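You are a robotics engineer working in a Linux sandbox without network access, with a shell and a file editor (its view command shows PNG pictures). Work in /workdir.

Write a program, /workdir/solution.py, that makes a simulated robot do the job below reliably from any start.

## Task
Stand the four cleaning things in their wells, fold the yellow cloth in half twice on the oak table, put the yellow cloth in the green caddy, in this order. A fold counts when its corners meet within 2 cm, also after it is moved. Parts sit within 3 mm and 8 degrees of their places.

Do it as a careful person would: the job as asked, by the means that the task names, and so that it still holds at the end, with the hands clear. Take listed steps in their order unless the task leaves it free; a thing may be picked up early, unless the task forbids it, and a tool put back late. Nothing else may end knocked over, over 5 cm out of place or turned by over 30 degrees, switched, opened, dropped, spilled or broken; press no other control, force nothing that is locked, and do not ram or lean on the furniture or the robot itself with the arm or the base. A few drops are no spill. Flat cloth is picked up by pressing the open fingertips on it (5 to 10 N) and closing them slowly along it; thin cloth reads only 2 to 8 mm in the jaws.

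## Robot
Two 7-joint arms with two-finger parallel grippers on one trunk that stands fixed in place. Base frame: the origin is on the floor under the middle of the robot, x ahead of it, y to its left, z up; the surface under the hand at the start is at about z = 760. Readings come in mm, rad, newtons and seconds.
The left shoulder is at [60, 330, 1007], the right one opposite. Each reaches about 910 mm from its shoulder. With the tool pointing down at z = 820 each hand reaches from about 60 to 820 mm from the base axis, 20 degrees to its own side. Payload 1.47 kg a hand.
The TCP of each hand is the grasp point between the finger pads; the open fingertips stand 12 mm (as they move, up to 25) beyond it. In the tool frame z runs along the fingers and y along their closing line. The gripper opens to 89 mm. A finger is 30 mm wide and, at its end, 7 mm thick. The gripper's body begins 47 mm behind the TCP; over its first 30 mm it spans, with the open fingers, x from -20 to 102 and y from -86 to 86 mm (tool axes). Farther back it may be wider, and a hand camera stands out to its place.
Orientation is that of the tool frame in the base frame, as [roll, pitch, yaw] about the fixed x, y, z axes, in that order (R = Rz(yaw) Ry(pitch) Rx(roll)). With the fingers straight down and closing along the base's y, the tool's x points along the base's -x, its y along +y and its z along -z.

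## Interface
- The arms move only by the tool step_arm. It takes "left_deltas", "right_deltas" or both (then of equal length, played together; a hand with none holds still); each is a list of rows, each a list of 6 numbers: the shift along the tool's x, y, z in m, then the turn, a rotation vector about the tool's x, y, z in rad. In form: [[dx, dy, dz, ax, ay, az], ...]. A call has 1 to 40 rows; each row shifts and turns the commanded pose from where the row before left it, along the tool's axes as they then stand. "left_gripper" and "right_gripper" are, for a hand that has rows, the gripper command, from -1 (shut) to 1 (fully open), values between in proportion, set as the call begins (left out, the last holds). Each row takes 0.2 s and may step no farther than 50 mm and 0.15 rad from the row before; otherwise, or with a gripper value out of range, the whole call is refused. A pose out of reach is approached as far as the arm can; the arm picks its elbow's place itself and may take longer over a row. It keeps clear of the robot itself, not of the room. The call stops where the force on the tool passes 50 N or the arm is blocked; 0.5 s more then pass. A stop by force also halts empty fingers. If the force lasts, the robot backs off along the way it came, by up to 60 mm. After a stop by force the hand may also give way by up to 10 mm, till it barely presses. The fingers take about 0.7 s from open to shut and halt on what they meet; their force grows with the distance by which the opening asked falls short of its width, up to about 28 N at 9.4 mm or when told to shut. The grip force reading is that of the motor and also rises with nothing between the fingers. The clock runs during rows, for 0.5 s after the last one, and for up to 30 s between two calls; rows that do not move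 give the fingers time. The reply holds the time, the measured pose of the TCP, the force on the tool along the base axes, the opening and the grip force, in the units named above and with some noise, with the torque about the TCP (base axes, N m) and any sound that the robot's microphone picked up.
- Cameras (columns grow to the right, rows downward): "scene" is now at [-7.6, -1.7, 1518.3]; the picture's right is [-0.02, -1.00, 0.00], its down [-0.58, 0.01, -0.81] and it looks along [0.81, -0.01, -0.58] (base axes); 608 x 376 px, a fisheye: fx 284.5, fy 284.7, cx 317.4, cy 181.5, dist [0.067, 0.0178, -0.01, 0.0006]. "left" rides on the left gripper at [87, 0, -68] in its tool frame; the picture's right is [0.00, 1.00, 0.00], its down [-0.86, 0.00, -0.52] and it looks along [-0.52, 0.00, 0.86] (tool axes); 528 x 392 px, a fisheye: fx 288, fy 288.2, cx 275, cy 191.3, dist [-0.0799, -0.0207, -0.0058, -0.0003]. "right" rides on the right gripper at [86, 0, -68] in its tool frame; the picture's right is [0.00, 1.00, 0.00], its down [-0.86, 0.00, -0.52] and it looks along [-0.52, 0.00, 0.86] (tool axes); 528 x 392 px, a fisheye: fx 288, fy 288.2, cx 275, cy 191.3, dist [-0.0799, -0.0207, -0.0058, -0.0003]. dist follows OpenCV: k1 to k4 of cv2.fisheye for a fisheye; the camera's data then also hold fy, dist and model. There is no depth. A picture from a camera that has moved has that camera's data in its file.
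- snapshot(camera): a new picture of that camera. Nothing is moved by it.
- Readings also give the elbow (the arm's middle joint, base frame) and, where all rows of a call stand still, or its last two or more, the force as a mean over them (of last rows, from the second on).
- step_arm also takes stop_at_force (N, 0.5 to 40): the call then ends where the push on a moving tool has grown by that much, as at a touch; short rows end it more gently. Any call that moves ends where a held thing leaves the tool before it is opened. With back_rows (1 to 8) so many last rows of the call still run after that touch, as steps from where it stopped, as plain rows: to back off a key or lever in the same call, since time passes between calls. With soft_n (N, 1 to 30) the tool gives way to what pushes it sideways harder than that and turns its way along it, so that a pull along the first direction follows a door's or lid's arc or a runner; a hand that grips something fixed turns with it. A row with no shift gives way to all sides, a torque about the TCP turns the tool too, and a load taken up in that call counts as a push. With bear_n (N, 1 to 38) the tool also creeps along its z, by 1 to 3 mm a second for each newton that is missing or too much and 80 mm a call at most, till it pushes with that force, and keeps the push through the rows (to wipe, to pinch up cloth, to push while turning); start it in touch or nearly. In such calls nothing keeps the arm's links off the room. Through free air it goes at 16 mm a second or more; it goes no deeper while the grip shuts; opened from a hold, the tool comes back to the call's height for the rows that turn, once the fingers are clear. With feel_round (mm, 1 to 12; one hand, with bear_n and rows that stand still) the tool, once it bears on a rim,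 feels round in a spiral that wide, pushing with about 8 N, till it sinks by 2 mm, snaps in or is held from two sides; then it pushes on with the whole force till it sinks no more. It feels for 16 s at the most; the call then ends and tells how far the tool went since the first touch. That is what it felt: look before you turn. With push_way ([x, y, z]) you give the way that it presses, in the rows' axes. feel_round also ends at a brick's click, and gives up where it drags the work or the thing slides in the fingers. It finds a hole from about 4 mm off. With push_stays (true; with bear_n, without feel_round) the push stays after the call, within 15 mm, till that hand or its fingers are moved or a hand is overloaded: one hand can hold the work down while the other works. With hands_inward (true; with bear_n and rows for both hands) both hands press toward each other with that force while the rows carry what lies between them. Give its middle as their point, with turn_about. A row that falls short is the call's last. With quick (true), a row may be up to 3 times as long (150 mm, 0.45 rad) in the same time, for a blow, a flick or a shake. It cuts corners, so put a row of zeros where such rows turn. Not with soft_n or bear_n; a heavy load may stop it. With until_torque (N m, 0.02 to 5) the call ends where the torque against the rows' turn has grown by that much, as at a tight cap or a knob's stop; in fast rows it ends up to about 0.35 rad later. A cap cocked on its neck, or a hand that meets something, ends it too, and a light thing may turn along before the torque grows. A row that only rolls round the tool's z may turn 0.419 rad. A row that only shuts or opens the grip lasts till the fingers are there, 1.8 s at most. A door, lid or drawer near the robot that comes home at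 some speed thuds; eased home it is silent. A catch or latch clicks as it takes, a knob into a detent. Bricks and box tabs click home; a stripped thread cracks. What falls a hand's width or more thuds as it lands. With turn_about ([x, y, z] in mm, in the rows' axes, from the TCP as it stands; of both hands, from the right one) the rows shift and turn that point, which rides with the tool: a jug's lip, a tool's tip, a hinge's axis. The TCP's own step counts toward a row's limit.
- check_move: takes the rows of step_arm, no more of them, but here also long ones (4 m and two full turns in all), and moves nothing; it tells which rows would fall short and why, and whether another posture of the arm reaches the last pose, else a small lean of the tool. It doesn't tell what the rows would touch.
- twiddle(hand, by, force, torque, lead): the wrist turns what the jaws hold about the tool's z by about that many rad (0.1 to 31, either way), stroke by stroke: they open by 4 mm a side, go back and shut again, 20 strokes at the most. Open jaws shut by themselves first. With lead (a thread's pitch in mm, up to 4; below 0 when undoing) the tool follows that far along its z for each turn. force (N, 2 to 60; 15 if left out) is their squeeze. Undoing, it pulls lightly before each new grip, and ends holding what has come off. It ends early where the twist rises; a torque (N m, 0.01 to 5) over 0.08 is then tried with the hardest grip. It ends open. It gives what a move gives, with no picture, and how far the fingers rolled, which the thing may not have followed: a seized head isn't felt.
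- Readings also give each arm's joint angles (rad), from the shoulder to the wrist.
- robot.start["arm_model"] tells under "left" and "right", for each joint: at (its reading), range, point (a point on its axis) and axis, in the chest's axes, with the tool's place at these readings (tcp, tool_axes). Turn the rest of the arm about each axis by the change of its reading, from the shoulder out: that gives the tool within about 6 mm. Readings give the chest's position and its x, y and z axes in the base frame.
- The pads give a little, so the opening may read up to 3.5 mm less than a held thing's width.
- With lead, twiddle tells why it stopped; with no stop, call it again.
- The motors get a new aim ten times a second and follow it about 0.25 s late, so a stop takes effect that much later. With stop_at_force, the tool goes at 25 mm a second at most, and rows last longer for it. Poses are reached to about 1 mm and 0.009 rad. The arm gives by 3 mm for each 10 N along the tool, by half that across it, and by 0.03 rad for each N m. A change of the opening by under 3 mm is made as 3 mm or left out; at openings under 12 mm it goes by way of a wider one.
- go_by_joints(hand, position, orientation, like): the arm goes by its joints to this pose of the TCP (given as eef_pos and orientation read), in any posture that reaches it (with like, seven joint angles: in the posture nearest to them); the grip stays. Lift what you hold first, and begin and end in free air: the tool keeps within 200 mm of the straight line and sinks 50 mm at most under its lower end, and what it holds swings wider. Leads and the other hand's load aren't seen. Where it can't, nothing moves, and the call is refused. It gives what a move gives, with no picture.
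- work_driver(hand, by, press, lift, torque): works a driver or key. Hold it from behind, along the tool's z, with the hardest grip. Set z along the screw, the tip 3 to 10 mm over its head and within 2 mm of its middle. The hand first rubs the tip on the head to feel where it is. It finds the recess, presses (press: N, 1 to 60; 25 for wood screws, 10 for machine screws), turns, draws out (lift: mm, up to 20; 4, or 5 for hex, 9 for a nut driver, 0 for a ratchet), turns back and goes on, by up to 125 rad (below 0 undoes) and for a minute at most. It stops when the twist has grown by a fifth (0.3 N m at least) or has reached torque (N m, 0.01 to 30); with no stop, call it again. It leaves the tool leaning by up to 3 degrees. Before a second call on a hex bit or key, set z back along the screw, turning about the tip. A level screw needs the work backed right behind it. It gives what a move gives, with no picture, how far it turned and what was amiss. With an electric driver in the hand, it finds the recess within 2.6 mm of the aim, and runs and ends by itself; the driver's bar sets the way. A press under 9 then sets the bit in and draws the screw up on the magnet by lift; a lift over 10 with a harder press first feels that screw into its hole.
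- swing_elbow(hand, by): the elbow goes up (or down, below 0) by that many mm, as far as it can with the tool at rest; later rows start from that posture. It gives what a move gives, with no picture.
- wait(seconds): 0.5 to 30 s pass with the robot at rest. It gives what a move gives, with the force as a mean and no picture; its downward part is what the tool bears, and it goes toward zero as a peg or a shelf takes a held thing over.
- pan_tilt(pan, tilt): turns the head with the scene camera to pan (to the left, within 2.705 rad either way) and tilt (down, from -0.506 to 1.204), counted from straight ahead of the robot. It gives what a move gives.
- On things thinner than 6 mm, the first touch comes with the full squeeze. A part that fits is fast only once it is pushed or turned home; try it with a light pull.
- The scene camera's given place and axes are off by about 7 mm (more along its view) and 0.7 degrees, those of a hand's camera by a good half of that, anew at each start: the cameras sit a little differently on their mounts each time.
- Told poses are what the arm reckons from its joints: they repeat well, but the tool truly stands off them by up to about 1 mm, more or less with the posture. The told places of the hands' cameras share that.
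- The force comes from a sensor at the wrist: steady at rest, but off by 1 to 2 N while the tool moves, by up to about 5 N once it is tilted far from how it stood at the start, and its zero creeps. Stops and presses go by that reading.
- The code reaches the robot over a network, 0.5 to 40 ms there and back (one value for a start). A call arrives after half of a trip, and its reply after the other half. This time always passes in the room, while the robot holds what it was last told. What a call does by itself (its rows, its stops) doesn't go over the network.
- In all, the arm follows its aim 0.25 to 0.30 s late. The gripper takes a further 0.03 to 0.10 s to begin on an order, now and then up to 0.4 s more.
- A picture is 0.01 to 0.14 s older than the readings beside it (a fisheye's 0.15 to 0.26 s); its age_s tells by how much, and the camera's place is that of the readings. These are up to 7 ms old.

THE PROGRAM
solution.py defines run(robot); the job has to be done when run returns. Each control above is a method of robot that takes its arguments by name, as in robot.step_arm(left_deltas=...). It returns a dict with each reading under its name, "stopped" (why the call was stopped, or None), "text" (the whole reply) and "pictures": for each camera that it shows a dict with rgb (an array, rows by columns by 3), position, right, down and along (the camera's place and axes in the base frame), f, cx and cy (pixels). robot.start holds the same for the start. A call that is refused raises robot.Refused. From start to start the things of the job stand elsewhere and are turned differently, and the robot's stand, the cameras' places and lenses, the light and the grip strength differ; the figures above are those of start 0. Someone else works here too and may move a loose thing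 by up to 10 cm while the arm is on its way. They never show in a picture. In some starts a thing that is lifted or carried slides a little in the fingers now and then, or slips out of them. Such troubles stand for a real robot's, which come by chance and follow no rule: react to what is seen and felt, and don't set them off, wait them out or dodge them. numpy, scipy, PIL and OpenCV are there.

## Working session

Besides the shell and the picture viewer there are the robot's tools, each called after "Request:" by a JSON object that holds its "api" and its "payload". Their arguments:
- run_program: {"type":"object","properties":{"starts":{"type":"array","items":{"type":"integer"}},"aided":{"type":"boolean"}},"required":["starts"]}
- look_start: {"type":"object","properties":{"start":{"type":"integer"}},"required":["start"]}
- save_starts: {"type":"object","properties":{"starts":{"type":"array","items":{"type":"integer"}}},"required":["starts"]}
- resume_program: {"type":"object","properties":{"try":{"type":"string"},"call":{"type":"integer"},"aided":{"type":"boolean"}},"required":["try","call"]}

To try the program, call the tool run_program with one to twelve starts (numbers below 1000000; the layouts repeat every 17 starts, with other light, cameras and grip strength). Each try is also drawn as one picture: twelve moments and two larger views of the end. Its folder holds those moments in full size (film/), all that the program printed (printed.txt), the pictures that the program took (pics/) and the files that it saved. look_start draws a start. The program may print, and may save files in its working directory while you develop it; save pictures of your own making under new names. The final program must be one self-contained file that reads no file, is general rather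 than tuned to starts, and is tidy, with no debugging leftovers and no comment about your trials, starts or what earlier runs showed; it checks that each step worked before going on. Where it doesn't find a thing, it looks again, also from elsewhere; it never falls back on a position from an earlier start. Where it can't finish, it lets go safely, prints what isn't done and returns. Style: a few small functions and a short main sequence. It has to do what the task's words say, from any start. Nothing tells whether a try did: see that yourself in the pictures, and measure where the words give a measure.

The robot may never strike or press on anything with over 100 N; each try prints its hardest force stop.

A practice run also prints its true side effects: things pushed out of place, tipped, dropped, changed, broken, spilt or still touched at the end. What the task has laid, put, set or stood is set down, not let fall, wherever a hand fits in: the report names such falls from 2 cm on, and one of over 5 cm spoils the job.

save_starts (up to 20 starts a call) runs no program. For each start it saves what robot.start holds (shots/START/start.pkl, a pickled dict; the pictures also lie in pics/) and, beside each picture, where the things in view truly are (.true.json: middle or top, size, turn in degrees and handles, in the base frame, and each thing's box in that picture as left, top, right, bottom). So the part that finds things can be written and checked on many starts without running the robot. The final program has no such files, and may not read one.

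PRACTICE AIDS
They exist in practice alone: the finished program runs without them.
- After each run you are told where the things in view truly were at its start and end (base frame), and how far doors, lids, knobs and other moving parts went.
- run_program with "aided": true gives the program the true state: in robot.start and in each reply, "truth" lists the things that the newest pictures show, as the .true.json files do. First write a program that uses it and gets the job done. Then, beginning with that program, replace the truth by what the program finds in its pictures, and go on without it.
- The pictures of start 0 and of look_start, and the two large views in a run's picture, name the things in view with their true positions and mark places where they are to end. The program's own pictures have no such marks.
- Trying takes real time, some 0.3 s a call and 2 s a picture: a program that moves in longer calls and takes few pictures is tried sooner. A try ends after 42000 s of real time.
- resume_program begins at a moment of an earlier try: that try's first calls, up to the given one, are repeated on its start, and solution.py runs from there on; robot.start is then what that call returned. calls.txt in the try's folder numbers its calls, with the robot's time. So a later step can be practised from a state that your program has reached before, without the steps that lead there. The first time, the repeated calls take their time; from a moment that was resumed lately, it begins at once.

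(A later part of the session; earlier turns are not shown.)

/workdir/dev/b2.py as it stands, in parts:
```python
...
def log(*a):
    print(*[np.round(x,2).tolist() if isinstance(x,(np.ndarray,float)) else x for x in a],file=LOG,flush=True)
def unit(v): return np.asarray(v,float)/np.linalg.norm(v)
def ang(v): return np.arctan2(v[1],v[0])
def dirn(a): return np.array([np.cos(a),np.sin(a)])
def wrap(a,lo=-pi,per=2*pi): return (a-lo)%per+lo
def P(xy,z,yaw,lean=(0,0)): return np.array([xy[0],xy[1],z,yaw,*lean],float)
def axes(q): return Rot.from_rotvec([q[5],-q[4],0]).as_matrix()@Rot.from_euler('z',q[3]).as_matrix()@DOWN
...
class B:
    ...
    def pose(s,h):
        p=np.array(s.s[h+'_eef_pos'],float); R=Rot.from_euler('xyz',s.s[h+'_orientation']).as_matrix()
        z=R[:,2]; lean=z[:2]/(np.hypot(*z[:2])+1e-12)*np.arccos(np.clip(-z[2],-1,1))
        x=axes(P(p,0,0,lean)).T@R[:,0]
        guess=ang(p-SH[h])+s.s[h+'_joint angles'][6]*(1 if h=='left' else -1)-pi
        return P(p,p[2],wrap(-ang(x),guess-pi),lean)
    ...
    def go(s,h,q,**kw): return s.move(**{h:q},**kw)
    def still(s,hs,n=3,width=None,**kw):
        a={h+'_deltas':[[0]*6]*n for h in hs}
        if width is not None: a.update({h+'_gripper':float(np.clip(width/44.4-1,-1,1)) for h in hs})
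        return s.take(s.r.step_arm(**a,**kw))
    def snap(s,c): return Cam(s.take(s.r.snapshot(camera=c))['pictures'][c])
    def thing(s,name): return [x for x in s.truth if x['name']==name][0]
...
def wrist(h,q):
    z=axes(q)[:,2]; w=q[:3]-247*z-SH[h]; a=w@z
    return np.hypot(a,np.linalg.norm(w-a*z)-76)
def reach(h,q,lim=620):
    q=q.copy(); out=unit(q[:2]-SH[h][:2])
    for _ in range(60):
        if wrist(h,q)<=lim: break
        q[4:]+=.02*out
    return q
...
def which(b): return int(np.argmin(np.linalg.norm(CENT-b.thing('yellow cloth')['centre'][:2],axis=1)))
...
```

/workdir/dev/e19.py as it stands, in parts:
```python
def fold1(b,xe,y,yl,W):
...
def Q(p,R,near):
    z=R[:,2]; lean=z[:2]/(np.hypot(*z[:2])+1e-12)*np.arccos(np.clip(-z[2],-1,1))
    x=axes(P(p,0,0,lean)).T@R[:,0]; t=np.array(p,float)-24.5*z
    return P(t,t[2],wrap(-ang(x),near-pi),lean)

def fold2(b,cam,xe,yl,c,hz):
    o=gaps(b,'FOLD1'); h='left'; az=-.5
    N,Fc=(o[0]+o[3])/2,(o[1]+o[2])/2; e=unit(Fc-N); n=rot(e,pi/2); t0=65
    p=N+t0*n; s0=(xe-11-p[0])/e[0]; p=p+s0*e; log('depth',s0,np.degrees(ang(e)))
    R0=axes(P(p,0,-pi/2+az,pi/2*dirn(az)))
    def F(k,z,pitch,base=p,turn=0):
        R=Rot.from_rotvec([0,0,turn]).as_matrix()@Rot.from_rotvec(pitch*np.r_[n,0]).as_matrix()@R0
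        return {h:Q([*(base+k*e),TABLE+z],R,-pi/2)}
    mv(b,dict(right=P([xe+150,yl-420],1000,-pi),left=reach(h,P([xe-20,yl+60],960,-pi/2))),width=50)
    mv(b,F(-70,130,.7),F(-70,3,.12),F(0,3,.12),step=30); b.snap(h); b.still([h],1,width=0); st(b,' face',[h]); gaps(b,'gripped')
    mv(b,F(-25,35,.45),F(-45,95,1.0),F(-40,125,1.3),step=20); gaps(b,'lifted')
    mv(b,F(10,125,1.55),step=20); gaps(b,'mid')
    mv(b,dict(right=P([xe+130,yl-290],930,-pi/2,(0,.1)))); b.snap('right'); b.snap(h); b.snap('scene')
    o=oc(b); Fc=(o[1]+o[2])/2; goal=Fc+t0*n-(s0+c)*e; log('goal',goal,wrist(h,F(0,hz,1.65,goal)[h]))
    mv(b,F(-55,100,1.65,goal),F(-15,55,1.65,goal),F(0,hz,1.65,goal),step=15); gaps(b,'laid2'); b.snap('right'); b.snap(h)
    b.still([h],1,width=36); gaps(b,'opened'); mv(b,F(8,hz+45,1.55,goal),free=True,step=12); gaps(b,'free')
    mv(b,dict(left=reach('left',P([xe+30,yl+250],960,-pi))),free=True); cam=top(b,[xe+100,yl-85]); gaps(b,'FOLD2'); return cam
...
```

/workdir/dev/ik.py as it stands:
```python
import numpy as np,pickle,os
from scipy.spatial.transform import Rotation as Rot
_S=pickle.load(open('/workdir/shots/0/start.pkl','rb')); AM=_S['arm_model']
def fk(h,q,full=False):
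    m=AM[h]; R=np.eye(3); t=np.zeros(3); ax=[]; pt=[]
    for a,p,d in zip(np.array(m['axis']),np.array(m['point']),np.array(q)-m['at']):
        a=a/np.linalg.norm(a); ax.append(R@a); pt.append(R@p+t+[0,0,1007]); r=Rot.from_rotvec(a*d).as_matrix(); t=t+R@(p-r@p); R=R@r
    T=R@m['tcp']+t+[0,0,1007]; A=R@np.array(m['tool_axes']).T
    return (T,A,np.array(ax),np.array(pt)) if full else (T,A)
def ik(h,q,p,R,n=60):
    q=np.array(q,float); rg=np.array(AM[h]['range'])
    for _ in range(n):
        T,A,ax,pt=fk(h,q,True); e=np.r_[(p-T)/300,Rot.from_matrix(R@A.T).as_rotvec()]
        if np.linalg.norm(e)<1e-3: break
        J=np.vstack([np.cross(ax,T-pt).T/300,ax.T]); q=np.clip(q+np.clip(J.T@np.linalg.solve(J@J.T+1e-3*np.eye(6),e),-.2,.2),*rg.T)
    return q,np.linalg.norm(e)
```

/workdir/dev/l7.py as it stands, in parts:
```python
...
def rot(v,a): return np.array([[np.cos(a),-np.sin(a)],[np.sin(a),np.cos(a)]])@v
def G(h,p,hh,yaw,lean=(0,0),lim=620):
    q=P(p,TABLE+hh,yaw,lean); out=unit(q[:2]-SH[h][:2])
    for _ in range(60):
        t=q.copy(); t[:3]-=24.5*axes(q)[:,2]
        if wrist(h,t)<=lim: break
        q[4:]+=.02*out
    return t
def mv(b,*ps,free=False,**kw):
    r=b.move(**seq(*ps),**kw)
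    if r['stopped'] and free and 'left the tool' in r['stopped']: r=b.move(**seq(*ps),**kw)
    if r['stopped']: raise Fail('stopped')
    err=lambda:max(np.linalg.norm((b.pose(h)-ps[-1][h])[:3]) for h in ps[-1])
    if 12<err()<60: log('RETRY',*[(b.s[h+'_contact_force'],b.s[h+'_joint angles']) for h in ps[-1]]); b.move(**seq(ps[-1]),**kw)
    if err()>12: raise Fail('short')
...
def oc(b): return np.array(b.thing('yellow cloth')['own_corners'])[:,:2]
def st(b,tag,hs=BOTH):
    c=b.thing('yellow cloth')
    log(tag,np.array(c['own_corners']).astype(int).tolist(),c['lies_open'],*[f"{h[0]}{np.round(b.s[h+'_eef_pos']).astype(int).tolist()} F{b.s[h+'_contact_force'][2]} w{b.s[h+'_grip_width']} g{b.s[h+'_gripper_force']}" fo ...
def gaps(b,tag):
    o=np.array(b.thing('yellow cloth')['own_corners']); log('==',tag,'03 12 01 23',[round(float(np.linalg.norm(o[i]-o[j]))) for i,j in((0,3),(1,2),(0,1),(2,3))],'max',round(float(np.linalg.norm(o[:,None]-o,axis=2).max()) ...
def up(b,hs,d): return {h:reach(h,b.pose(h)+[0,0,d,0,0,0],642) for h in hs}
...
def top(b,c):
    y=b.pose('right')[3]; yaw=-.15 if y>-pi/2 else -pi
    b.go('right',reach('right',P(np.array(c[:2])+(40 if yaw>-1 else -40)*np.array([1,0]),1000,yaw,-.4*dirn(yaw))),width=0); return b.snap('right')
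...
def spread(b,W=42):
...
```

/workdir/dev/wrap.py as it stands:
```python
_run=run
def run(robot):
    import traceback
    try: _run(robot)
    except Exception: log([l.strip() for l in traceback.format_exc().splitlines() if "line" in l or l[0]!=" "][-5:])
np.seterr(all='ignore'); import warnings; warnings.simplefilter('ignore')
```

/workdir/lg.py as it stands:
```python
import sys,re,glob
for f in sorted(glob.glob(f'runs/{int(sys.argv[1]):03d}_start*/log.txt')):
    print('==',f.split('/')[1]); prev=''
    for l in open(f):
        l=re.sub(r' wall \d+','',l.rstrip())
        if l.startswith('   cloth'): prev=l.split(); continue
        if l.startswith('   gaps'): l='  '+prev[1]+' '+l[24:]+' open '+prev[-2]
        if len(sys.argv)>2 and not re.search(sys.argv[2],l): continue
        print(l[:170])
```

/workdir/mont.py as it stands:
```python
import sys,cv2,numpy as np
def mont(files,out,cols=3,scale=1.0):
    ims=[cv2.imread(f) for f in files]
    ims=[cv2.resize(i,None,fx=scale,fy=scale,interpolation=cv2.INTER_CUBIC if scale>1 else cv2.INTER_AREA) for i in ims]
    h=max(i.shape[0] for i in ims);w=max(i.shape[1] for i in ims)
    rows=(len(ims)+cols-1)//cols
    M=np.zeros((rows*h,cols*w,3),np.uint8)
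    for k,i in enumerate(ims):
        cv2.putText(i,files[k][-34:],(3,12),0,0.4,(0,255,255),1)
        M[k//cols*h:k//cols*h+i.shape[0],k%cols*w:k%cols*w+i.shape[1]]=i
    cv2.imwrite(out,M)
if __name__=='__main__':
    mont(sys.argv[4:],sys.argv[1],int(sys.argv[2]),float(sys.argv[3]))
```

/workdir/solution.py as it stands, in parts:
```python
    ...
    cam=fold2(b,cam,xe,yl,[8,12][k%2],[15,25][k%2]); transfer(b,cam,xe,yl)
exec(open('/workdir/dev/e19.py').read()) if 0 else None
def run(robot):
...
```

Request:
{"api": "run_program", "payload": {"starts": [8,0,12,1], "aided": true}}

```text
start 8: the program ran to its end; ended at 77 s after 34 calls; force stops 0; side effects: none; picture: runs/023_start8/film.png
truly, at the start (base frame, mm): green caddy middle [640.0, 100.0, 773.0], turned -86.0 degrees; screen spray middle [625.0, 379.0, 818.0], turned 126.0 degrees; alcohol bottle middle [735.0, 457.0, 805.0], turned -103.0 degrees; swab tube middle [537.0, 500.0, 804.0], turned 22.0 degrees; lens brush middle [742.0, 324.0, 805.0], turned -67.0 degrees; yellow cloth middle [684.0, -161.0, 776.0], its own corners [[696.0, -92.0, 765.0], [648.0, -161.0, 761.0], [686.0, -289.0, 767.0], [781.0, -112.0, 761.0]], 25% lying open; green caddy top [642.0, 71.0, 764.0], turned -86.0 degrees
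truly, at the end (base frame, mm): green caddy middle [640.0, 100.0, 773.0], turned -86.0 degrees; alcohol bottle middle [735.0, 457.0, 805.0], turned -103.0 degrees; swab tube middle [537.0, 500.0, 804.0], turned 22.0 degrees; yellow cloth middle [684.0, -161.0, 776.0], its own corners [[696.0, -92.0, 765.0], [648.0, -161.0, 761.0], [686.0, -289.0, 767.0], [781.0, -112.0, 761.0]], 25% lying open; green caddy top [642.0, 71.0, 764.0], turned -86.0 degrees; cross screwdriver middle [555.0, -730.0, 775.0], turned -88.0 degrees; cover screw middle [665.0, -638.0, 799.0], turned -94.0 degrees; brick cover middle [680.0, -715.0, 797.0], turned -94.0 degrees; cover screw middle [705.0, -641.0, 799.0], turned -94.0 degrees; cover screw middle [655.0, -790.0, 799.0], turned -94.0 degrees; grey power brick middle [680.0, -715.0, 777.0], turned -94.0 degrees; cover screw middle [694.0, -792.0, 799.0], turned -94.0 degrees; new blue fan middle [615.0, -870.0, 765.0], turned -82.0 degrees; clogged fan middle [680.0, -870.0, 765.0], turned -96.0 degrees; parts dish middle [815.0, -490.0, 770.0], turned -90.0 degrees
truly, parts that move: fan tester switch turns from -9 (shut) to 9 (open) degrees: -9 at the start, -9 to -9 on the way, -9 at the end

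start 0: the program ran to its end; ended at 78 s after 31 calls; force stops 0; side effects: none; picture: runs/023_start0/film.png
truly, at the start (base frame, mm): green caddy middle [556.0, 246.0, 773.0], turned -87.0 degrees; screen spray middle [718.0, 230.0, 818.0], turned 180.0 degrees; alcohol bottle middle [601.0, 478.0, 805.0], turned -126.0 degrees; swab tube middle [761.0, 455.0, 804.0], turned 131.0 degrees; lens brush middle [615.0, 419.0, 805.0], turned -114.0 degrees; yellow cloth middle [586.0, -190.0, 775.0], its own corners [[614.0, -122.0, 767.0], [551.0, -170.0, 761.0], [543.0, -313.0, 761.0], [700.0, -167.0, 762.0]], 27% lying open; green caddy top [557.0, 217.0, 764.0], turned -87.0 degrees; fan tester switch middle [755.0, 58.0, 788.0], turned to -9.0 degrees (shut -9.0, open 9.0); fan tester middle [791.0, 50.0, 776.0], turned -90.0 degrees; mains connector middle [765.0, 173.0, 767.0], turned 0.0 degrees; fan tester battery middle [832.0, 50.0, 771.0], turned -90.0 degrees
truly, at the end (base frame, mm): green caddy middle [556.0, 246.0, 773.0], turned -87.0 degrees; screen spray middle [718.0, 230.0, 818.0], turned 180.0 degrees; alcohol bottle middle [601.0, 478.0, 805.0], turned -126.0 degrees; swab tube middle [761.0, 455.0, 804.0], turned 131.0 degrees; lens brush middle [615.0, 419.0, 805.0], turned -114.0 degrees; yellow cloth middle [586.0, -190.0, 775.0], its own corners [[614.0, -122.0, 767.0], [551.0, -170.0, 761.0], [543.0, -313.0, 761.0], [700.0, -167.0, 762.0]], 27% lying open; green caddy top [557.0, 217.0, 764.0], turned -87.0 degrees; cover screw middle [615.0, -638.0, 799.0], turned -94.0 degrees; cross screwdriver middle [505.0, -730.0, 775.0], turned -88.0 degrees; cover screw middle [655.0, -641.0, 799.0], turned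 -94.0 degrees; brick cover middle [630.0, -715.0, 797.0], turned -94.0 degrees; grey power brick middle [630.0, -715.0, 777.0], turned -94.0 degrees; cover screw middle [605.0, -790.0, 799.0], turned -94.0 degrees; cover screw middle [644.0, -792.0, 799.0], turned -94.0 degrees; new blue fan middle [565.0, -870.0, 765.0], turned -82.0 degrees; clogged fan middle [630.0, -870.0, 765.0], turned -96.0 degrees
truly, parts that move: fan tester switch turns from -9 (shut) to 9 (open) degrees: -9 at the start, -9 to -9 on the way, -9 at the end

start 12: the program ran to its end; ended at 50 s after 25 calls; force stops 0; side effects: none; picture: runs/023_start12/film.png
truly, at the start (base frame, mm): green caddy middle [568.0, -21.0, 773.0], turned -81.0 degrees; screen spray middle [751.0, 321.0, 818.0], turned 107.0 degrees; alcohol bottle middle [546.0, 352.0, 805.0], turned 34.0 degrees; swab tube middle [536.0, 206.0, 804.0], turned 127.0 degrees; lens brush middle [669.0, 215.0, 805.0], turned -100.0 degrees; yellow cloth middle [608.0, -329.0, 776.0], its own corners [[602.0, -260.0, 770.0], [571.0, -327.0, 761.0], [608.0, -451.0, 764.0], [700.0, -263.0, 761.0]], 27% lying open; green caddy top [573.0, -50.0, 764.0], turned -81.0 degrees; fan tester switch middle [755.0, -42.0, 788.0], turned to -9.0 degrees (shut -9.0, open 9.0)
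truly, at the end (base frame, mm): green caddy middle [568.0, -21.0, 773.0], turned -81.0 degrees; screen spray middle [751.0, 321.0, 818.0], turned 107.0 degrees; alcohol bottle middle [546.0, 352.0, 805.0], turned 34.0 degrees; swab tube middle [536.0, 206.0, 804.0], turned 127.0 degrees; lens brush middle [669.0, 215.0, 805.0], turned -100.0 degrees; yellow cloth middle [608.0, -329.0, 776.0], its own corners [[602.0, -260.0, 770.0], [571.0, -327.0, 761.0], [608.0, -451.0, 764.0], [700.0, -263.0, 761.0]], 27% lying open; green caddy top [573.0, -50.0, 764.0], turned -81.0 degrees; cover screw middle [615.0, -738.0, 799.0], turned -94.0 degrees; cover screw middle [655.0, -741.0, 799.0], turned -94.0 degrees; cross screwdriver middle [505.0, -830.0, 775.0], turned -88.0 degrees; brick cover middle [630.0, -815.0, 797.0], turned -94.0 degrees; grey power brick middle [630.0, -815.0, 777.0], turned -94.0 degrees; cover screw middle [605.0, -890.0, 799.0], turned -94.0 degrees; parts dish middle [765.0, -590.0, 770.0], turned -90.0 degrees; cover screw middle [644.0, -892.0, 799.0], turned -94.0 degrees
truly, parts that move: fan tester switch turns from -9 (shut) to 9 (open) degrees: -9 at the start, -9 to -9 on the way, -9 at the end

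start 1: the program ran to its end; ended at 78 s after 33 calls; force stops 0; side effects: none; picture: runs/023_start1/film.png
truly, at the start (base frame, mm): green caddy middle [561.0, 137.0, 773.0], turned 74.0 degrees; screen spray middle [745.0, 388.0, 818.0], turned -130.0 degrees; alcohol bottle middle [471.0, 366.0, 805.0], turned 39.0 degrees; swab tube middle [521.0, 478.0, 804.0], turned 45.0 degrees; lens brush middle [592.0, 329.0, 805.0], turned -108.0 degrees; yellow cloth middle [640.0, -189.0, 777.0], its own corners [[630.0, -119.0, 775.0], [603.0, -195.0, 761.0], [634.0, -328.0, 761.0], [720.0, -107.0, 761.0]], 31% lying open; green caddy top [569.0, 165.0, 764.0], turned 74.0 degrees; fan tester switch middle [755.0, 58.0, 788.0], turned to -9.0 degrees (shut -9.0, open 9.0); fan tester middle [791.0, 50.0, 776.0], turned -90.0 degrees
truly, at the end (base frame, mm): green caddy middle [561.0, 137.0, 773.0], turned 74.0 degrees; screen spray middle [745.0, 388.0, 818.0], turned -130.0 degrees; alcohol bottle middle [471.0, 366.0, 805.0], turned 39.0 degrees; swab tube middle [521.0, 478.0, 804.0], turned 45.0 degrees; lens brush middle [592.0, 329.0, 805.0], turned -108.0 degrees; yellow cloth middle [640.0, -189.0, 777.0], its own corners [[630.0, -119.0, 775.0], [603.0, -195.0, 761.0], [634.0, -328.0, 761.0], [720.0, -107.0, 761.0]], 31% lying open; green caddy top [569.0, 165.0, 764.0], turned 74.0 degrees; cover screw middle [615.0, -638.0, 799.0], turned -94.0 degrees; cross screwdriver middle [505.0, -730.0, 775.0], turned -88.0 degrees; cover screw middle [655.0, -641.0, 799.0], turned -94.0 degrees; brick cover middle [630.0, -715.0, 797.0], turned -94.0 degrees; grey power brick middle [630.0, -715.0, 777.0], turned -94.0 degrees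; cover screw middle [605.0, -790.0, 799.0], turned -94.0 degrees; cover screw middle [644.0, -792.0, 799.0], turned -94.0 degrees; new blue fan middle [565.0, -870.0, 765.0], turned -82.0 degrees; clogged fan middle [630.0, -870.0, 765.0], turned -96.0 degrees
truly, parts that move: fan tester switch turns from -9 (shut) to 9 (open) degrees: -9 at the start, -9 to -9 on the way, -9 at the end
```

```bash
cd /workdir; python lg.py 23 | cut -c1-150
```

```text
== 023_start0
var (-0.5, 0)
SHORT left [1.15, -0.65, 21.33, 0.03, -0.08, 0.01]
335 -125 2 21 [-0.18, -1.75, 2.2, 2.52, 0.67, -0.2, 0.02] [-210.1, 237.1, 924.9] t: 14.3
SHORT left [0.65, 0.15, 29.83, 0.05, -0.1, 0.04]
335 -255 2 30 [1.58, 0.73, -0.04, 2.02, -1.99, 1.16, 1.33] [60.0, 96.0, 1190.9] t: 26.5
SHORT left [-0.35, -0.45, 16.73, 0.02, -0.06, 0.01]
385 -125 2 17 [1.77, 0.65, -0.31, 2.4, -2.13, 1.18, 1.66] [32.8, 115.1, 1211.0] t: 37.7
SHORT left [0.55, 0.15, 15.33, 0.03, -0.06, 0.03]
385 -255 2 15 [2.09, 1.0, -0.72, 1.92, -1.82, 0.74, 1.52] [-42.9, 79.9, 1131.0] t: 50.3
SHORT left [0.85, 1.85, 27.83, 0.03, -0.1, 0.03]
435 -125 2 28 [3.06, -1.32, -2.08, 2.5, -3.06, 1.75, 0.68] [352.9, 308.0, 1054.8] t: 60.6
STOPPED stopped in row 5 (left hand): the arm was blocked (arm near the robot's body); the commanded pose is now the measured one
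435 -255 2 68 [1.91, 1.01, -0.57, 1.95, 1.05, -0.64, -1.33] [-3.8, 64.0, 1125.0] t: 73.3
== 023_start1
var (-0.3, 1)
SHORT left [0.24, 1.66, 27.9, -0.0, -0.01, -0.0]
335 -125 2 28 [1.02, 0.78, 0.62, 2.32, -2.0, 1.78, 1.31] [157.0, 112.1, 1185.1] t: 14.2
SHORT left [32.97, 34.96, 37.74, 0.1, -0.51, 0.16]
335 -255 1 61 [1.7, 0.28, -0.35, 2.05, -1.16, 0.72, 0.53] [62.1, 199.9, 1275.0] t: 22.8
SHORT left [-0.06, 0.16, 21.7, 0.01, -0.0, 0.0]
385 -125 2 22 [1.96, 0.75, -0.44, 2.26, -1.76, 1.13, 1.49] [-8.0, 105.1, 1188.9] t: 34.4
SHORT left [22.37, 23.96, 25.94, 0.07, -0.36, 0.12]
385 -255 1 42 [2.37, 0.78, -1.23, 2.08, -0.72, 0.29, 0.36] [-62.0, 141.0, 1201.9] t: 44.8
435 -125 2 3 [1.96, 0.88, -0.57, 2.19, -1.82, 1.0, 1.57] [-10.1, 83.9, 1158.0]
435 -125 5 1 [1.61, 0.15, -0.62, 2.36, -0.92, 0.21, 0.22] [87.0, 244.2, 1290.9]
435 -125 7 1 [0.86, 0.65, -0.29, 1.38, 0.53, 1.08, -1.16] [212.0, 174.9, 1210.1]
435 -255 2 6 [1.16, 0.98, 0.3, 1.77, -2.12, 1.46, 1.13] [154.1, 75.1, 1129.2] t: 73.5
== 023_start12
var (-0.7, 1)
SHORT left [-1.5, -1.38, 27.26, 0.0, -0.01, -0.0]
335 -125 2 27 [-0.15, -1.91, 2.26, 2.6, 0.57, -0.44, 0.23] [-196.0, 251.0, 878.0] t: 13.4
SHORT left [7.0, 35.9, 6.9, 0.0, 0.0, -0.0]
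335 -255 0 37 [-1.98, -0.98, 2.51, 0.6, -2.62, -1.66, 2.4] [194.0, 98.0, 1136.0] t: 20.6
SHORT left [-1.4, 1.3, -90.6, -0.0, 0.01, -0.0]
SHORT left [-0.2, -0.28, 9.36, 0.0, 0.0, 0.01]
385 -125 2 9 [-0.99, -0.88, 2.47, 2.44, -2.27, 1.1, 2.0] [-52.0, 102.1, 1162.0] t: 30.4
SHORT left [1.1, -0.28, 75.26, 0.02, -0.01, 0.02]
385 -255 2 75 [-1.43, -1.08, 2.86, 1.96, 0.87, -1.18, -1.41] [35.1, 49.0, 1101.9] t: 41.9
SHORT left [-24.2, -111.1, -30.8, -0.15, 0.28, -0.24]
SHORT left [-54.7, 103.3, 35.3, -0.13, 0.26, -0.21]
435 -125 0 122 [-0.39, 1.19, 2.08, 2.05, 1.85, -1.65, -3.06] [319.8, 386.0, 1139.9] t: 46.5
SHORT left [-1.5, 0.0, -90.0, 0.01, 0.0, 0.0]
SHORT left [-22.3, -118.2, -24.6, -0.11, 0.26, -0.21]
SHORT left [-49.3, 196.4, 36.8, -0.09, 0.22, -0.17]
435 -255 0 206 [-0.24, 1.12, 1.97, 1.86, 1.87, -1.65, -3.06] [319.8, 343.2, 1152.0] t: 48.9
SHORT left [-2.4, 0.7, -90.0, 0.01, 0.01, -0.01]
SHORT left [-17.5, -148.1, -23.2, -0.07, 0.22, -0.17]
== 023_start8
var (-0.5, 1)
SHORT left [0.65, 0.75, 26.73, 0.01, -0.01, 0.01]
335 -125 2 27 [1.36, 0.62, 0.23, 2.44, -2.09, 1.53, 1.49] [93.1, 119.9, 1214.8] t: 15.2
SHORT left [0.75, -0.25, 47.53, 0.01, -0.01, 0.01]
335 -255 2 48 [2.02, 0.82, -0.49, 2.0, -1.81, 1.0, 1.37] [-22.8, 98.1, 1173.9] t: 28.4
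SHORT left [0.55, 0.95, 22.93, 0.01, -0.0, 0.01]
385 -125 2 23 [2.07, 0.76, -0.57, 2.38, -2.02, 1.08, 1.72] [-26.0, 111.0, 1190.0] t: 38.5
SHORT left [0.55, 0.05, 23.63, 0.01, -0.01, 0.01]
385 -255 2 24 [2.03, 0.96, -0.63, 1.93, -1.86, 0.87, 1.48] [-29.1, 79.0, 1139.1] t: 50.2
435 -125 2 3 [2.09, 0.95, -0.71, 2.29, -2.1, 0.95, 1.87] [-39.2, 86.1, 1145.0]
435 -125 5 1 [1.69, 0.28, -0.78, 2.1, -2.57, -0.15, 1.92] [82.9, 208.0, 1278.0]
SHORT left [-31.9, 0.45, 0.17, -0.01, 0.05, 0.0]
435 -125 7 32 [0.7, 1.15, -0.48, 0.54, -2.24, -1.32, 1.96] [295.1, 164.1, 1084.1] t: 67.1
SHORT left [-1.1, 0.8, -87.9, 0.0, 0.0, -0.0]
SHORT left [-11.1, 107.1, 21.1, 0.01, 0.0, 0.0]
435 -255 0 110 [0.85, 0.93, -0.17, 0.56, -3.0, -1.66, 2.33] [243.0, 137.0, 1140.9] t: 74.0
SHORT left [-1.0, 1.1, -96.0, 0.0, 0.0, 0.0]
```

```bash
cd /workdir; cat dev/e16.py | tail -22; python lg.py 19 | cut -c1-170 | head -40; python lg.py 20 'face|SHORT|EDGE' | cut -c1-190
```

```text
NAMES=('screen spray','alcohol bottle','swab tube','lens brush')
def run(robot):
    b=B(robot); k=which(b); xe=XE[k]; T={x['name']:x for x in reversed(b.truth)}
    robot.pan_tilt(pan=.35,tilt=.85)
    b.move(left=P([330,480],1100,-pi),right=P([450,-330],1050,-pi),width=0); b.snap('scene')
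    T.update({x['name']:x for x in reversed(b.truth)})
    c=np.array(T['green caddy']['centre'][:2]); a=np.radians(T['green caddy']['yaw']); w=c-94*dirn(a)
    def L(p,z,yaw,lean=0,wd=0):
        b.go('left',reach('left',P(p,z,yaw,-lean*dirn(yaw))),width=wd); b.snap('left')
    L([560,300],1100,-pi,.4); L(w-[40,0],1000,-pi,.4); L(w-[60,0],930,-pi); L(w-[0,60],930,-pi/2); L(w-[0,-60],930,-1.5*pi); L(w+[60,0],930,-2*pi+.1);  L([600,300],1100,-2*pi+.15,.4)
    T.update({x['name']:x for x in reversed(b.truth)})
    for n in NAMES:
        p=np.array(T[n]['centre'][:2]); L(p-[40,0],930,-pi,0,70)
    b.go('left',P([xe+20,0],950,-1.5*pi),width=60)
    for az,ln,y in((-.4,1.1,-120),(-.4,1.35,-120),(0,1.2,-120),(-.7,1.2,-200)):
        q=P([xe-45,y],775,-1.5*pi+az,ln*dirn(az)); h=q+[0,0,120,0,0,0]
        b.go('left',[h,q]); log(az,ln,b.pose('left')-q,b.s['left_joint angles'],b.s['left_elbow'],b.s['left_contact_force'],b.s['t']); b.snap('left'); b.go('left',h)
    b.snap('scene')
== 019_start11
-0.4 1.1 [-0.7, -0.7, 0.2, 0.01, 0.0, -0.0] [0.787, 0.534, 0.351, 2.264, -2.251, 0.963, 1.131] [182.0, 181.9, 1234.2] [0.0, 0.7, 0.8] 42.4
-0.4 1.35 [-0.5, -0.2, -1.0, -0.01, 0.0, -0.01] [0.857, 0.658, 0.349, 2.297, -2.361, 1.339, 1.258] [189.2, 153.0, 1208.7] [0.1, 0.8, 0.2] 45.4
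0 1.2 [0.5, -0.4, -0.2, 0.0, 0.01, 0.01] [0.927, 0.709, 0.394, 2.054, -1.808, 1.33, 1.079] [179.9, 136.0, 1198.0] [0.2, 1.2, 0.8] 48.9
-0.7 1.2 [-0.5, -1.0, 1.4, 0.0, -0.0, 0.0] [0.744, 0.668, 0.384, 2.107, -2.621, 0.927, 1.14] [207.9, 167.0, 1207.1] [-0.3, -0.8, 0.4] 53.6
== 019_start13
-0.4 1.1 [-0.7, -1.0, 1.0, -0.01, -0.01, -0.01] [-1.059, -0.71, 2.278, 2.251, -2.035, 0.466, 1.494] [-10.9, 121.0, 1207.0] [0.3, -0.2, 0.3] 46.3
-0.4 1.35 [-0.1, -0.4, 1.0, 0.0, -0.01, 0.0] [-0.967, -0.862, 2.314, 2.269, -1.946, 0.721, 1.621] [-48.0, 106.2, 1171.0] [0.2, -0.1, 0.4] 50.8
0 1.2 [0.7, -0.3, 0.4, -0.0, 0.01, -0.0] [-0.988, -0.88, 2.3, 2.121, -1.159, 0.658, 1.028] [-44.0, 101.0, 1167.1] [0.2, 0.1, 0.1] 54.3
-0.7 1.2 [0.3, 0.3, -0.7, 0.0, 0.01, -0.0] [-1.208, -0.787, 2.426, 2.098, -2.454, 0.602, 1.723] [7.8, 98.0, 1186.0] [0.0, -0.2, 0.1] 58.4
== 019_start4
-0.4 1.1 [0.5, 0.4, -0.1, 0.0, 0.0, 0.0] [2.005, 0.555, -0.641, 2.335, -1.888, 0.667, 1.337] [8.9, 143.9, 1233.8] [-0.3, -0.1, 0.1] 41.0
-0.4 1.35 [0.9, -0.8, -0.1, 0.0, 0.01, 0.0] [2.068, 0.705, -0.576, 2.321, -1.861, 0.949, 1.489] [-22.0, 120.0, 1202.1] [0.1, -0.1, 0.1] 43.9
0 1.2 [-0.3, -0.5, -0.3, -0.01, 0.0, -0.0] [2.028, 0.719, -0.562, 2.129, -1.241, 0.909, 1.079] [-14.9, 114.9, 1198.1] [0.1, 0.2, 0.0] 47.5
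-0.7 1.2 [-0.2, -0.7, 0.1, 0.0, 0.0, -0.0] [1.909, 0.675, -0.567, 2.175, -2.311, 0.705, 1.543] [14.0, 115.0, 1208.0] [0.4, -0.6, -0.4] 51.8
== 019_start8
-0.4 1.1 [-1.1, -1.1, 0.3, -0.0, -0.0, -0.01] [0.984, 0.555, 0.037, 2.152, -2.313, 0.782, 1.201] [168.9, 163.1, 1227.9] [2.3, 1.5, 1.7] 43.4
-0.4 1.35 [-0.2, -0.3, 0.4, -0.0, -0.0, -0.0] [1.059, 0.651, 0.037, 2.203, -2.388, 1.145, 1.349] [166.0, 138.0, 1208.1] [2.9, 2.5, 2.0] 46.4
0 1.2 [0.7, -0.1, 0.8, 0.01, 0.0, 0.0] [1.121, 0.693, 0.058, 1.986, -1.775, 1.094, 1.079] [155.9, 124.1, 1199.0] [2.0, 1.3, 1.6] 51.3
-0.7 1.2 [0.3, -0.3, -1.2, -0.0, 0.0, -0.0] [0.927, 0.688, 0.099, 1.984, -2.704, 0.782, 1.299] [192.1, 146.0, 1200.0] [2.0, 1.8, 1.0] 55.3
== 020_start0
== EDGE 03 12 01 23 [9, 12, 13, 15] max 23 open 0.25 top 783.0 [[411, -121, 762], [404, -131, 767], [399, -141, 764], [405, -127, 763]] t 143.3
 face [[411, -121, 765], [402, -131, 768], [398, -142, 767], [404, -128, 766]] 0.25 l[402, -130, 767] F1.4 w4.3 g27.9 t 155.1
SHORT left [-9.76, 6.48, -16.1, 0.0, 0.12, -0.05]
== 020_start1
== EDGE 03 12 01 23 [78, 81, 22, 23] max 84 open 0.28 top 790.0 [[423, -218, 757], [401, -221, 754], [412, -301, 764], [401, -292, 746]] t 151.0
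 face [[421, -221, 753], [399, -219, 768], [413, -303, 766], [401, -293, 770]] 0.28 l[403, -255, 768] F0.7 w2.3 g27.5 t 161.0
SHORT left [-36.16, 17.4, -40.9, -0.0, 0.39, -0.19]
== 020_start10
SHORT left [49.25, -0.48, 31.69, 0.0, -0.25, -0.01]
SHORT right [34.58, 0.22, 23.0, -0.0, -0.17, -0.0]
== 020_start13
== EDGE 03 12 01 23 [64, 21, 36, 17] max 64 open 0.25 top 787.0 [[388, -180, 761], [356, -196, 765], [354, -217, 761], [348, -229, 751]] t 156.2
SHORT left [25.67, 20.67, 141.54, -0.0, -0.32, 0.16]
== 020_start2
== EDGE 03 12 01 23 [85, 22, 26, 90] max 103 open 0.27 top 791.0 [[428, -220, 761], [403, -212, 758], [397, -233, 760], [457, -300, 761]] t 149.0
 face [[427, -220, 763], [400, -212, 768], [396, -234, 767], [457, -300, 761]] 0.27 l[401, -233, 767] F5.3 w3.9 g27.8 t 158.8
SHORT left [-29.86, 15.36, -35.1, -0.0, 0.33, -0.16]
== 020_start5
== EDGE 03 12 01 23 [81, 93, 12, 28] max 93 open 0.28 top 792.0 [[358, -166, 762], [348, -161, 765], [363, -252, 756], [388, -241, 763]] t 146.8
 face [[357, -167, 764], [347, -161, 767], [362, -256, 757], [387, -241, 762]] 0.28 l[352, -199, 768] F-2.3 w3.1 g27.0 t 157.1
SHORT left [-17.36, 8.69, -20.4, -0.0, 0.19, -0.09]
== 020_start7
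SHORT left [-8.7, -14.27, 3.68, -0.01, -0.0, -0.03]
SHORT right [0.1, 18.25, 0.08, 0.02, -0.01, 0.02]
== 020_start8
SHORT left [2.98, -3.6, 17.6, 0.0, 0.0, -0.0]
```

```bash
cd /workdir; python mont.py v/a.png 2 1.0 runs/023_start8/film/02*.png runs/023_start8/film/05*.png runs/023_start8/film/07*.png runs/023_start8/film/09*.png; ls runs/023_start8/film
```

```text
00_0s.png
01_8s.png
02_14s.png
03_27s.png
04_33s.png
05_38s.png
06_46s.png
07_52s.png
08_59s.png
09_72s.png
10_77s.png
11_77s.png
```

View /workdir/runs/023_start8/film.png

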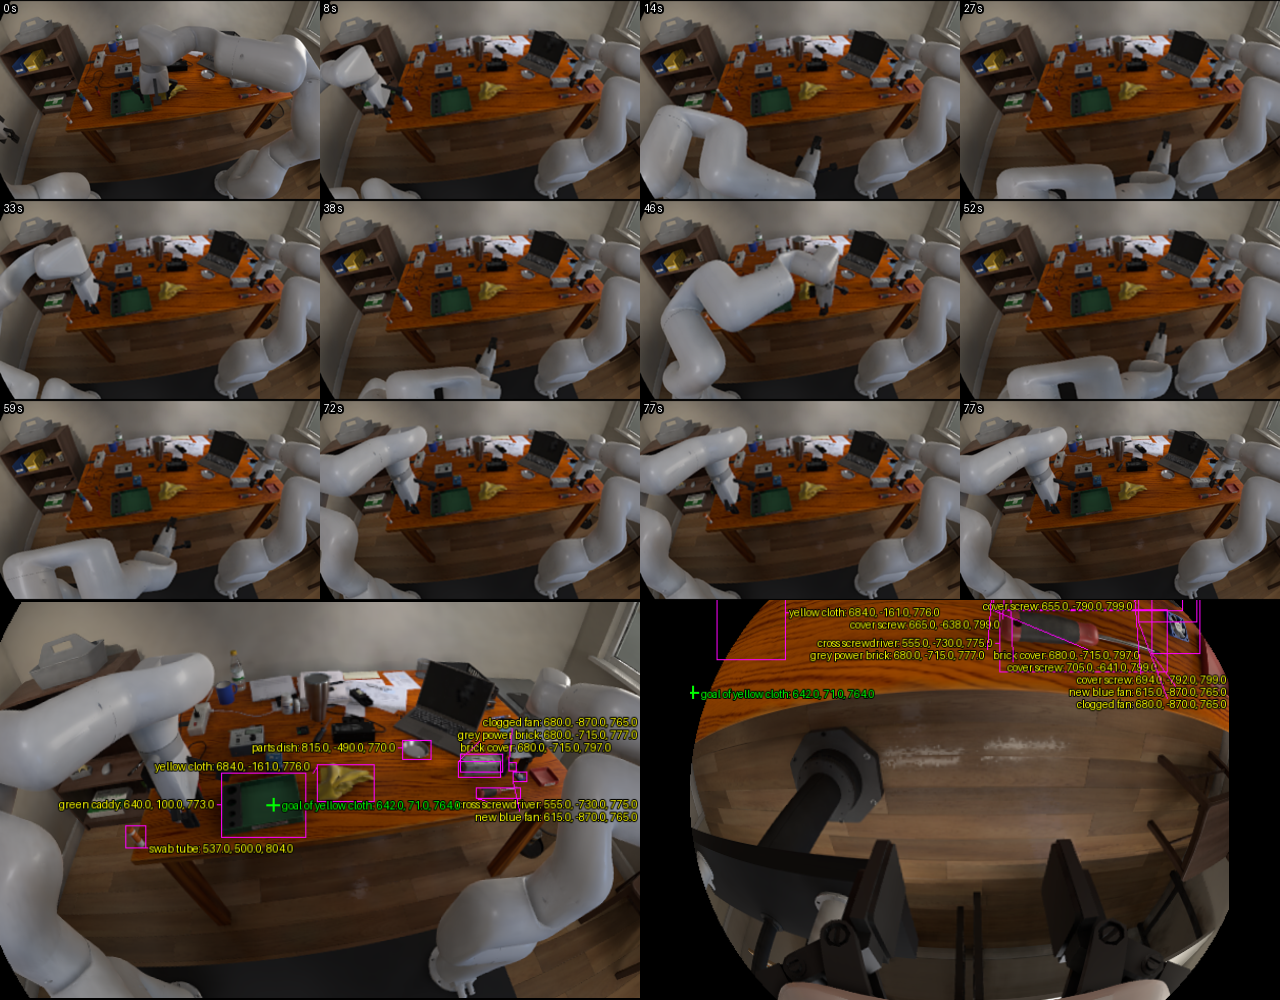

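```bash
cd /workdir
python - <<'E'
s=open('dev/e19.py').read()
head=s[:s.index('def fold2')]
new='''def J(b,tag): log('  joints',tag,np.array(b.s['left_joint angles']))
def fold2(b,cam,xe,yl,c,hz):
    o=gaps(b,'FOLD1'); h='left'; PF=1.5
    Fc=(o[1]+o[2])/2; e=unit(Fc-(o[0]+o[3])/2); n=rot(e,pi/2); t0=60
    p=Fc+t0*n; L=(p[0]-xe+4)/e[0]; p=p-L*e; s0=289-L; az=np.clip((p[1]+140)/400,-.35,0)
    R0=axes(P(p,0,YL+ang(e)+az,pi/2*dirn(ang(e)+az))); p=p-e*15*abs(az); s0-=15*abs(az)
    def F(k,z,pitch,base=p,turn=0):
        R=Rot.from_rotvec([0,0,turn]).as_matrix()@Rot.from_rotvec(pitch*np.r_[n,0]).as_matrix()@R0
        return {h:Q([*(base+k*e),TABLE+z],R,YL)}
    d=0
    while d<100 and wrist(h,F(289-2*s0-c-d,hz,PF)[h])>625: d+=5
    log('depth',s0,np.degrees(ang(e)),'az',az,'pull',d)
    mv(b,dict(right=P([xe+150,yl-420],1000,-pi),left=reach(h,P([xe-20,p[1]+60],960,YL))),width=66)
    mv(b,F(-45,120,.45),F(-45,8,.4),F(0,8,.4),step=30); J(b,'face'); b.snap(h); b.still([h],1,width=0); st(b,' face',[h]); gaps(b,'gripped')
    if d: mv(b,F(-d/2,35,.55),F(-d-15,55,.7),step=20)
    mv(b,F(-d-(20 if d else 0),85,1.0),F(-d+10,120,1.3),step=20); J(b,'lift')
    mv(b,F(-d+60,125,PF),step=20); J(b,'mid'); gaps(b,'mid')
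    mv(b,dict(right=P([xe+130-d,yl-290],930,-pi/2,(0,.1)))); b.snap('right'); b.snap(h); b.snap('scene')
    o=oc(b); Fc=(o[1]+o[2])/2; goal=Fc+t0*n-(s0+c)*e; log('goal',goal,wrist(h,F(0,hz,PF,goal)[h]))
    mv(b,F(-55,100,PF,goal),F(-15,55,PF,goal),F(0,hz,PF,goal),step=15); gaps(b,'laid2'); b.snap('right'); b.snap(h)
    b.still([h],1,width=36); gaps(b,'opened'); mv(b,F(8,hz+45,PF-.1,goal),free=True,step=12); gaps(b,'free')
    mv(b,dict(left=reach('left',P([xe+30,yl+250],960,YL))),free=True); cam=top(b,[xe+130-d,yl-85]); gaps(b,'FOLD2'); return cam
def transfer(b,cam,xe,yl):
    o=oc(b); c=np.array(b.thing('yellow cloth')['centre'][:2]); u=unit(o.mean(0)-c); t=o[np.argmax(o@u)]; c=t-100*u
    turn=wrap(pi-ang(u),-2*pi); h='right'; yg=min(c[1]-25,yl-105)
    goal=np.array([xe+63,yg])
    mv(b,{h:G(h,c,70,-pi/2)},{h:G(h,c,6,-pi/2)},width=70,free=True); b.still([h],5,bear_n=4); q=b.pose(h)
    b.go(h,[P([max(c[0],xe+100),yg],q[2],q[3]-.2),P([xe+100,yg],q[2],q[3]+turn),P(goal,q[2],q[3]+turn)],step=20,bear_n=4)
    mv(b,up(b,[h],70),free=True); b.go(h,reach(h,P([xe+20,yg-10],990,-pi,(.4,0)))); b.snap(h); o=gaps(b,'EDGE')
    h='left'; t=o.mean(0); p=np.array([xe-4,t[1]]); yaw=YL; d=dirn(0)
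    F=lambda k,z,ln=1.17:{h:G(h,p+k*d,z,yaw,ln*d,999)}
    mv(b,dict(right=P([450,-600],1000,-pi),left=reach(h,P([xe-20,p[1]+60],960,yaw))),width=60); mv(b,F(-45,120,1.12),F(-45,8),F(0,8),step=30); J(b,'face')
    b.still([h],1,width=0); st(b,' face',[h]); gaps(b,'gripped')
    mv(b,F(10,60,.9),F(40,150,.4),F(60,240,.2),step=25); J(b,'up'); mv(b,{h:G(h,[xe+60,yg+110],280,yaw,(0,0),630)},step=25); gaps(b,'hang3'); b.snap(h); b.snap('scene')
    tr=[x for x in b.truth if x['name']=='green caddy' and 'top' in x][0]; c=np.array(tr['top'][:2]); a=np.radians(tr['yaw'])
    g=min((dirn(a+pi/4),dirn(a-pi/4)),key=lambda g:g[0]-.1*g[1]); yaw=YL+ang(-g)
    L=lambda k,z,t=0:{h:G(h,c+k*g,z+4,yaw,-t*g,640)}
    mv(b,L(-92,280),L(-92,180),step=30); b.snap('scene'); mv(b,L(-50,148),L(25,78,.2),L(70,8,.4),step=20); gaps(b,'laid3'); b.snap(h)
    b.still([h],1,width=22); mv(b,L(80,25,.5),L(80,90,.4),free=True,step=15); b.go(h,reach(h,P(c-[40,0],1000,-pi,(.4,0))),width=0); b.snap(h); gaps(b,'MOVED')

def run(robot):
    b=B(robot); k=which(b); robot.pan_tilt(pan=-.1,tilt=.85); xe,y,yl=spread(b)
    cam=fold1(b,xe,y,yl,72)
    cam=fold2(b,cam,xe,yl,[6,12][k%2],20); transfer(b,cam,xe,yl)
'''
open('dev/e21.py','w').write(head+new)
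E
cat dev/b2.py dev/cam.py dev/l7.py dev/e21.py dev/wrap.py > solution.py
```

```text
(no output)
```

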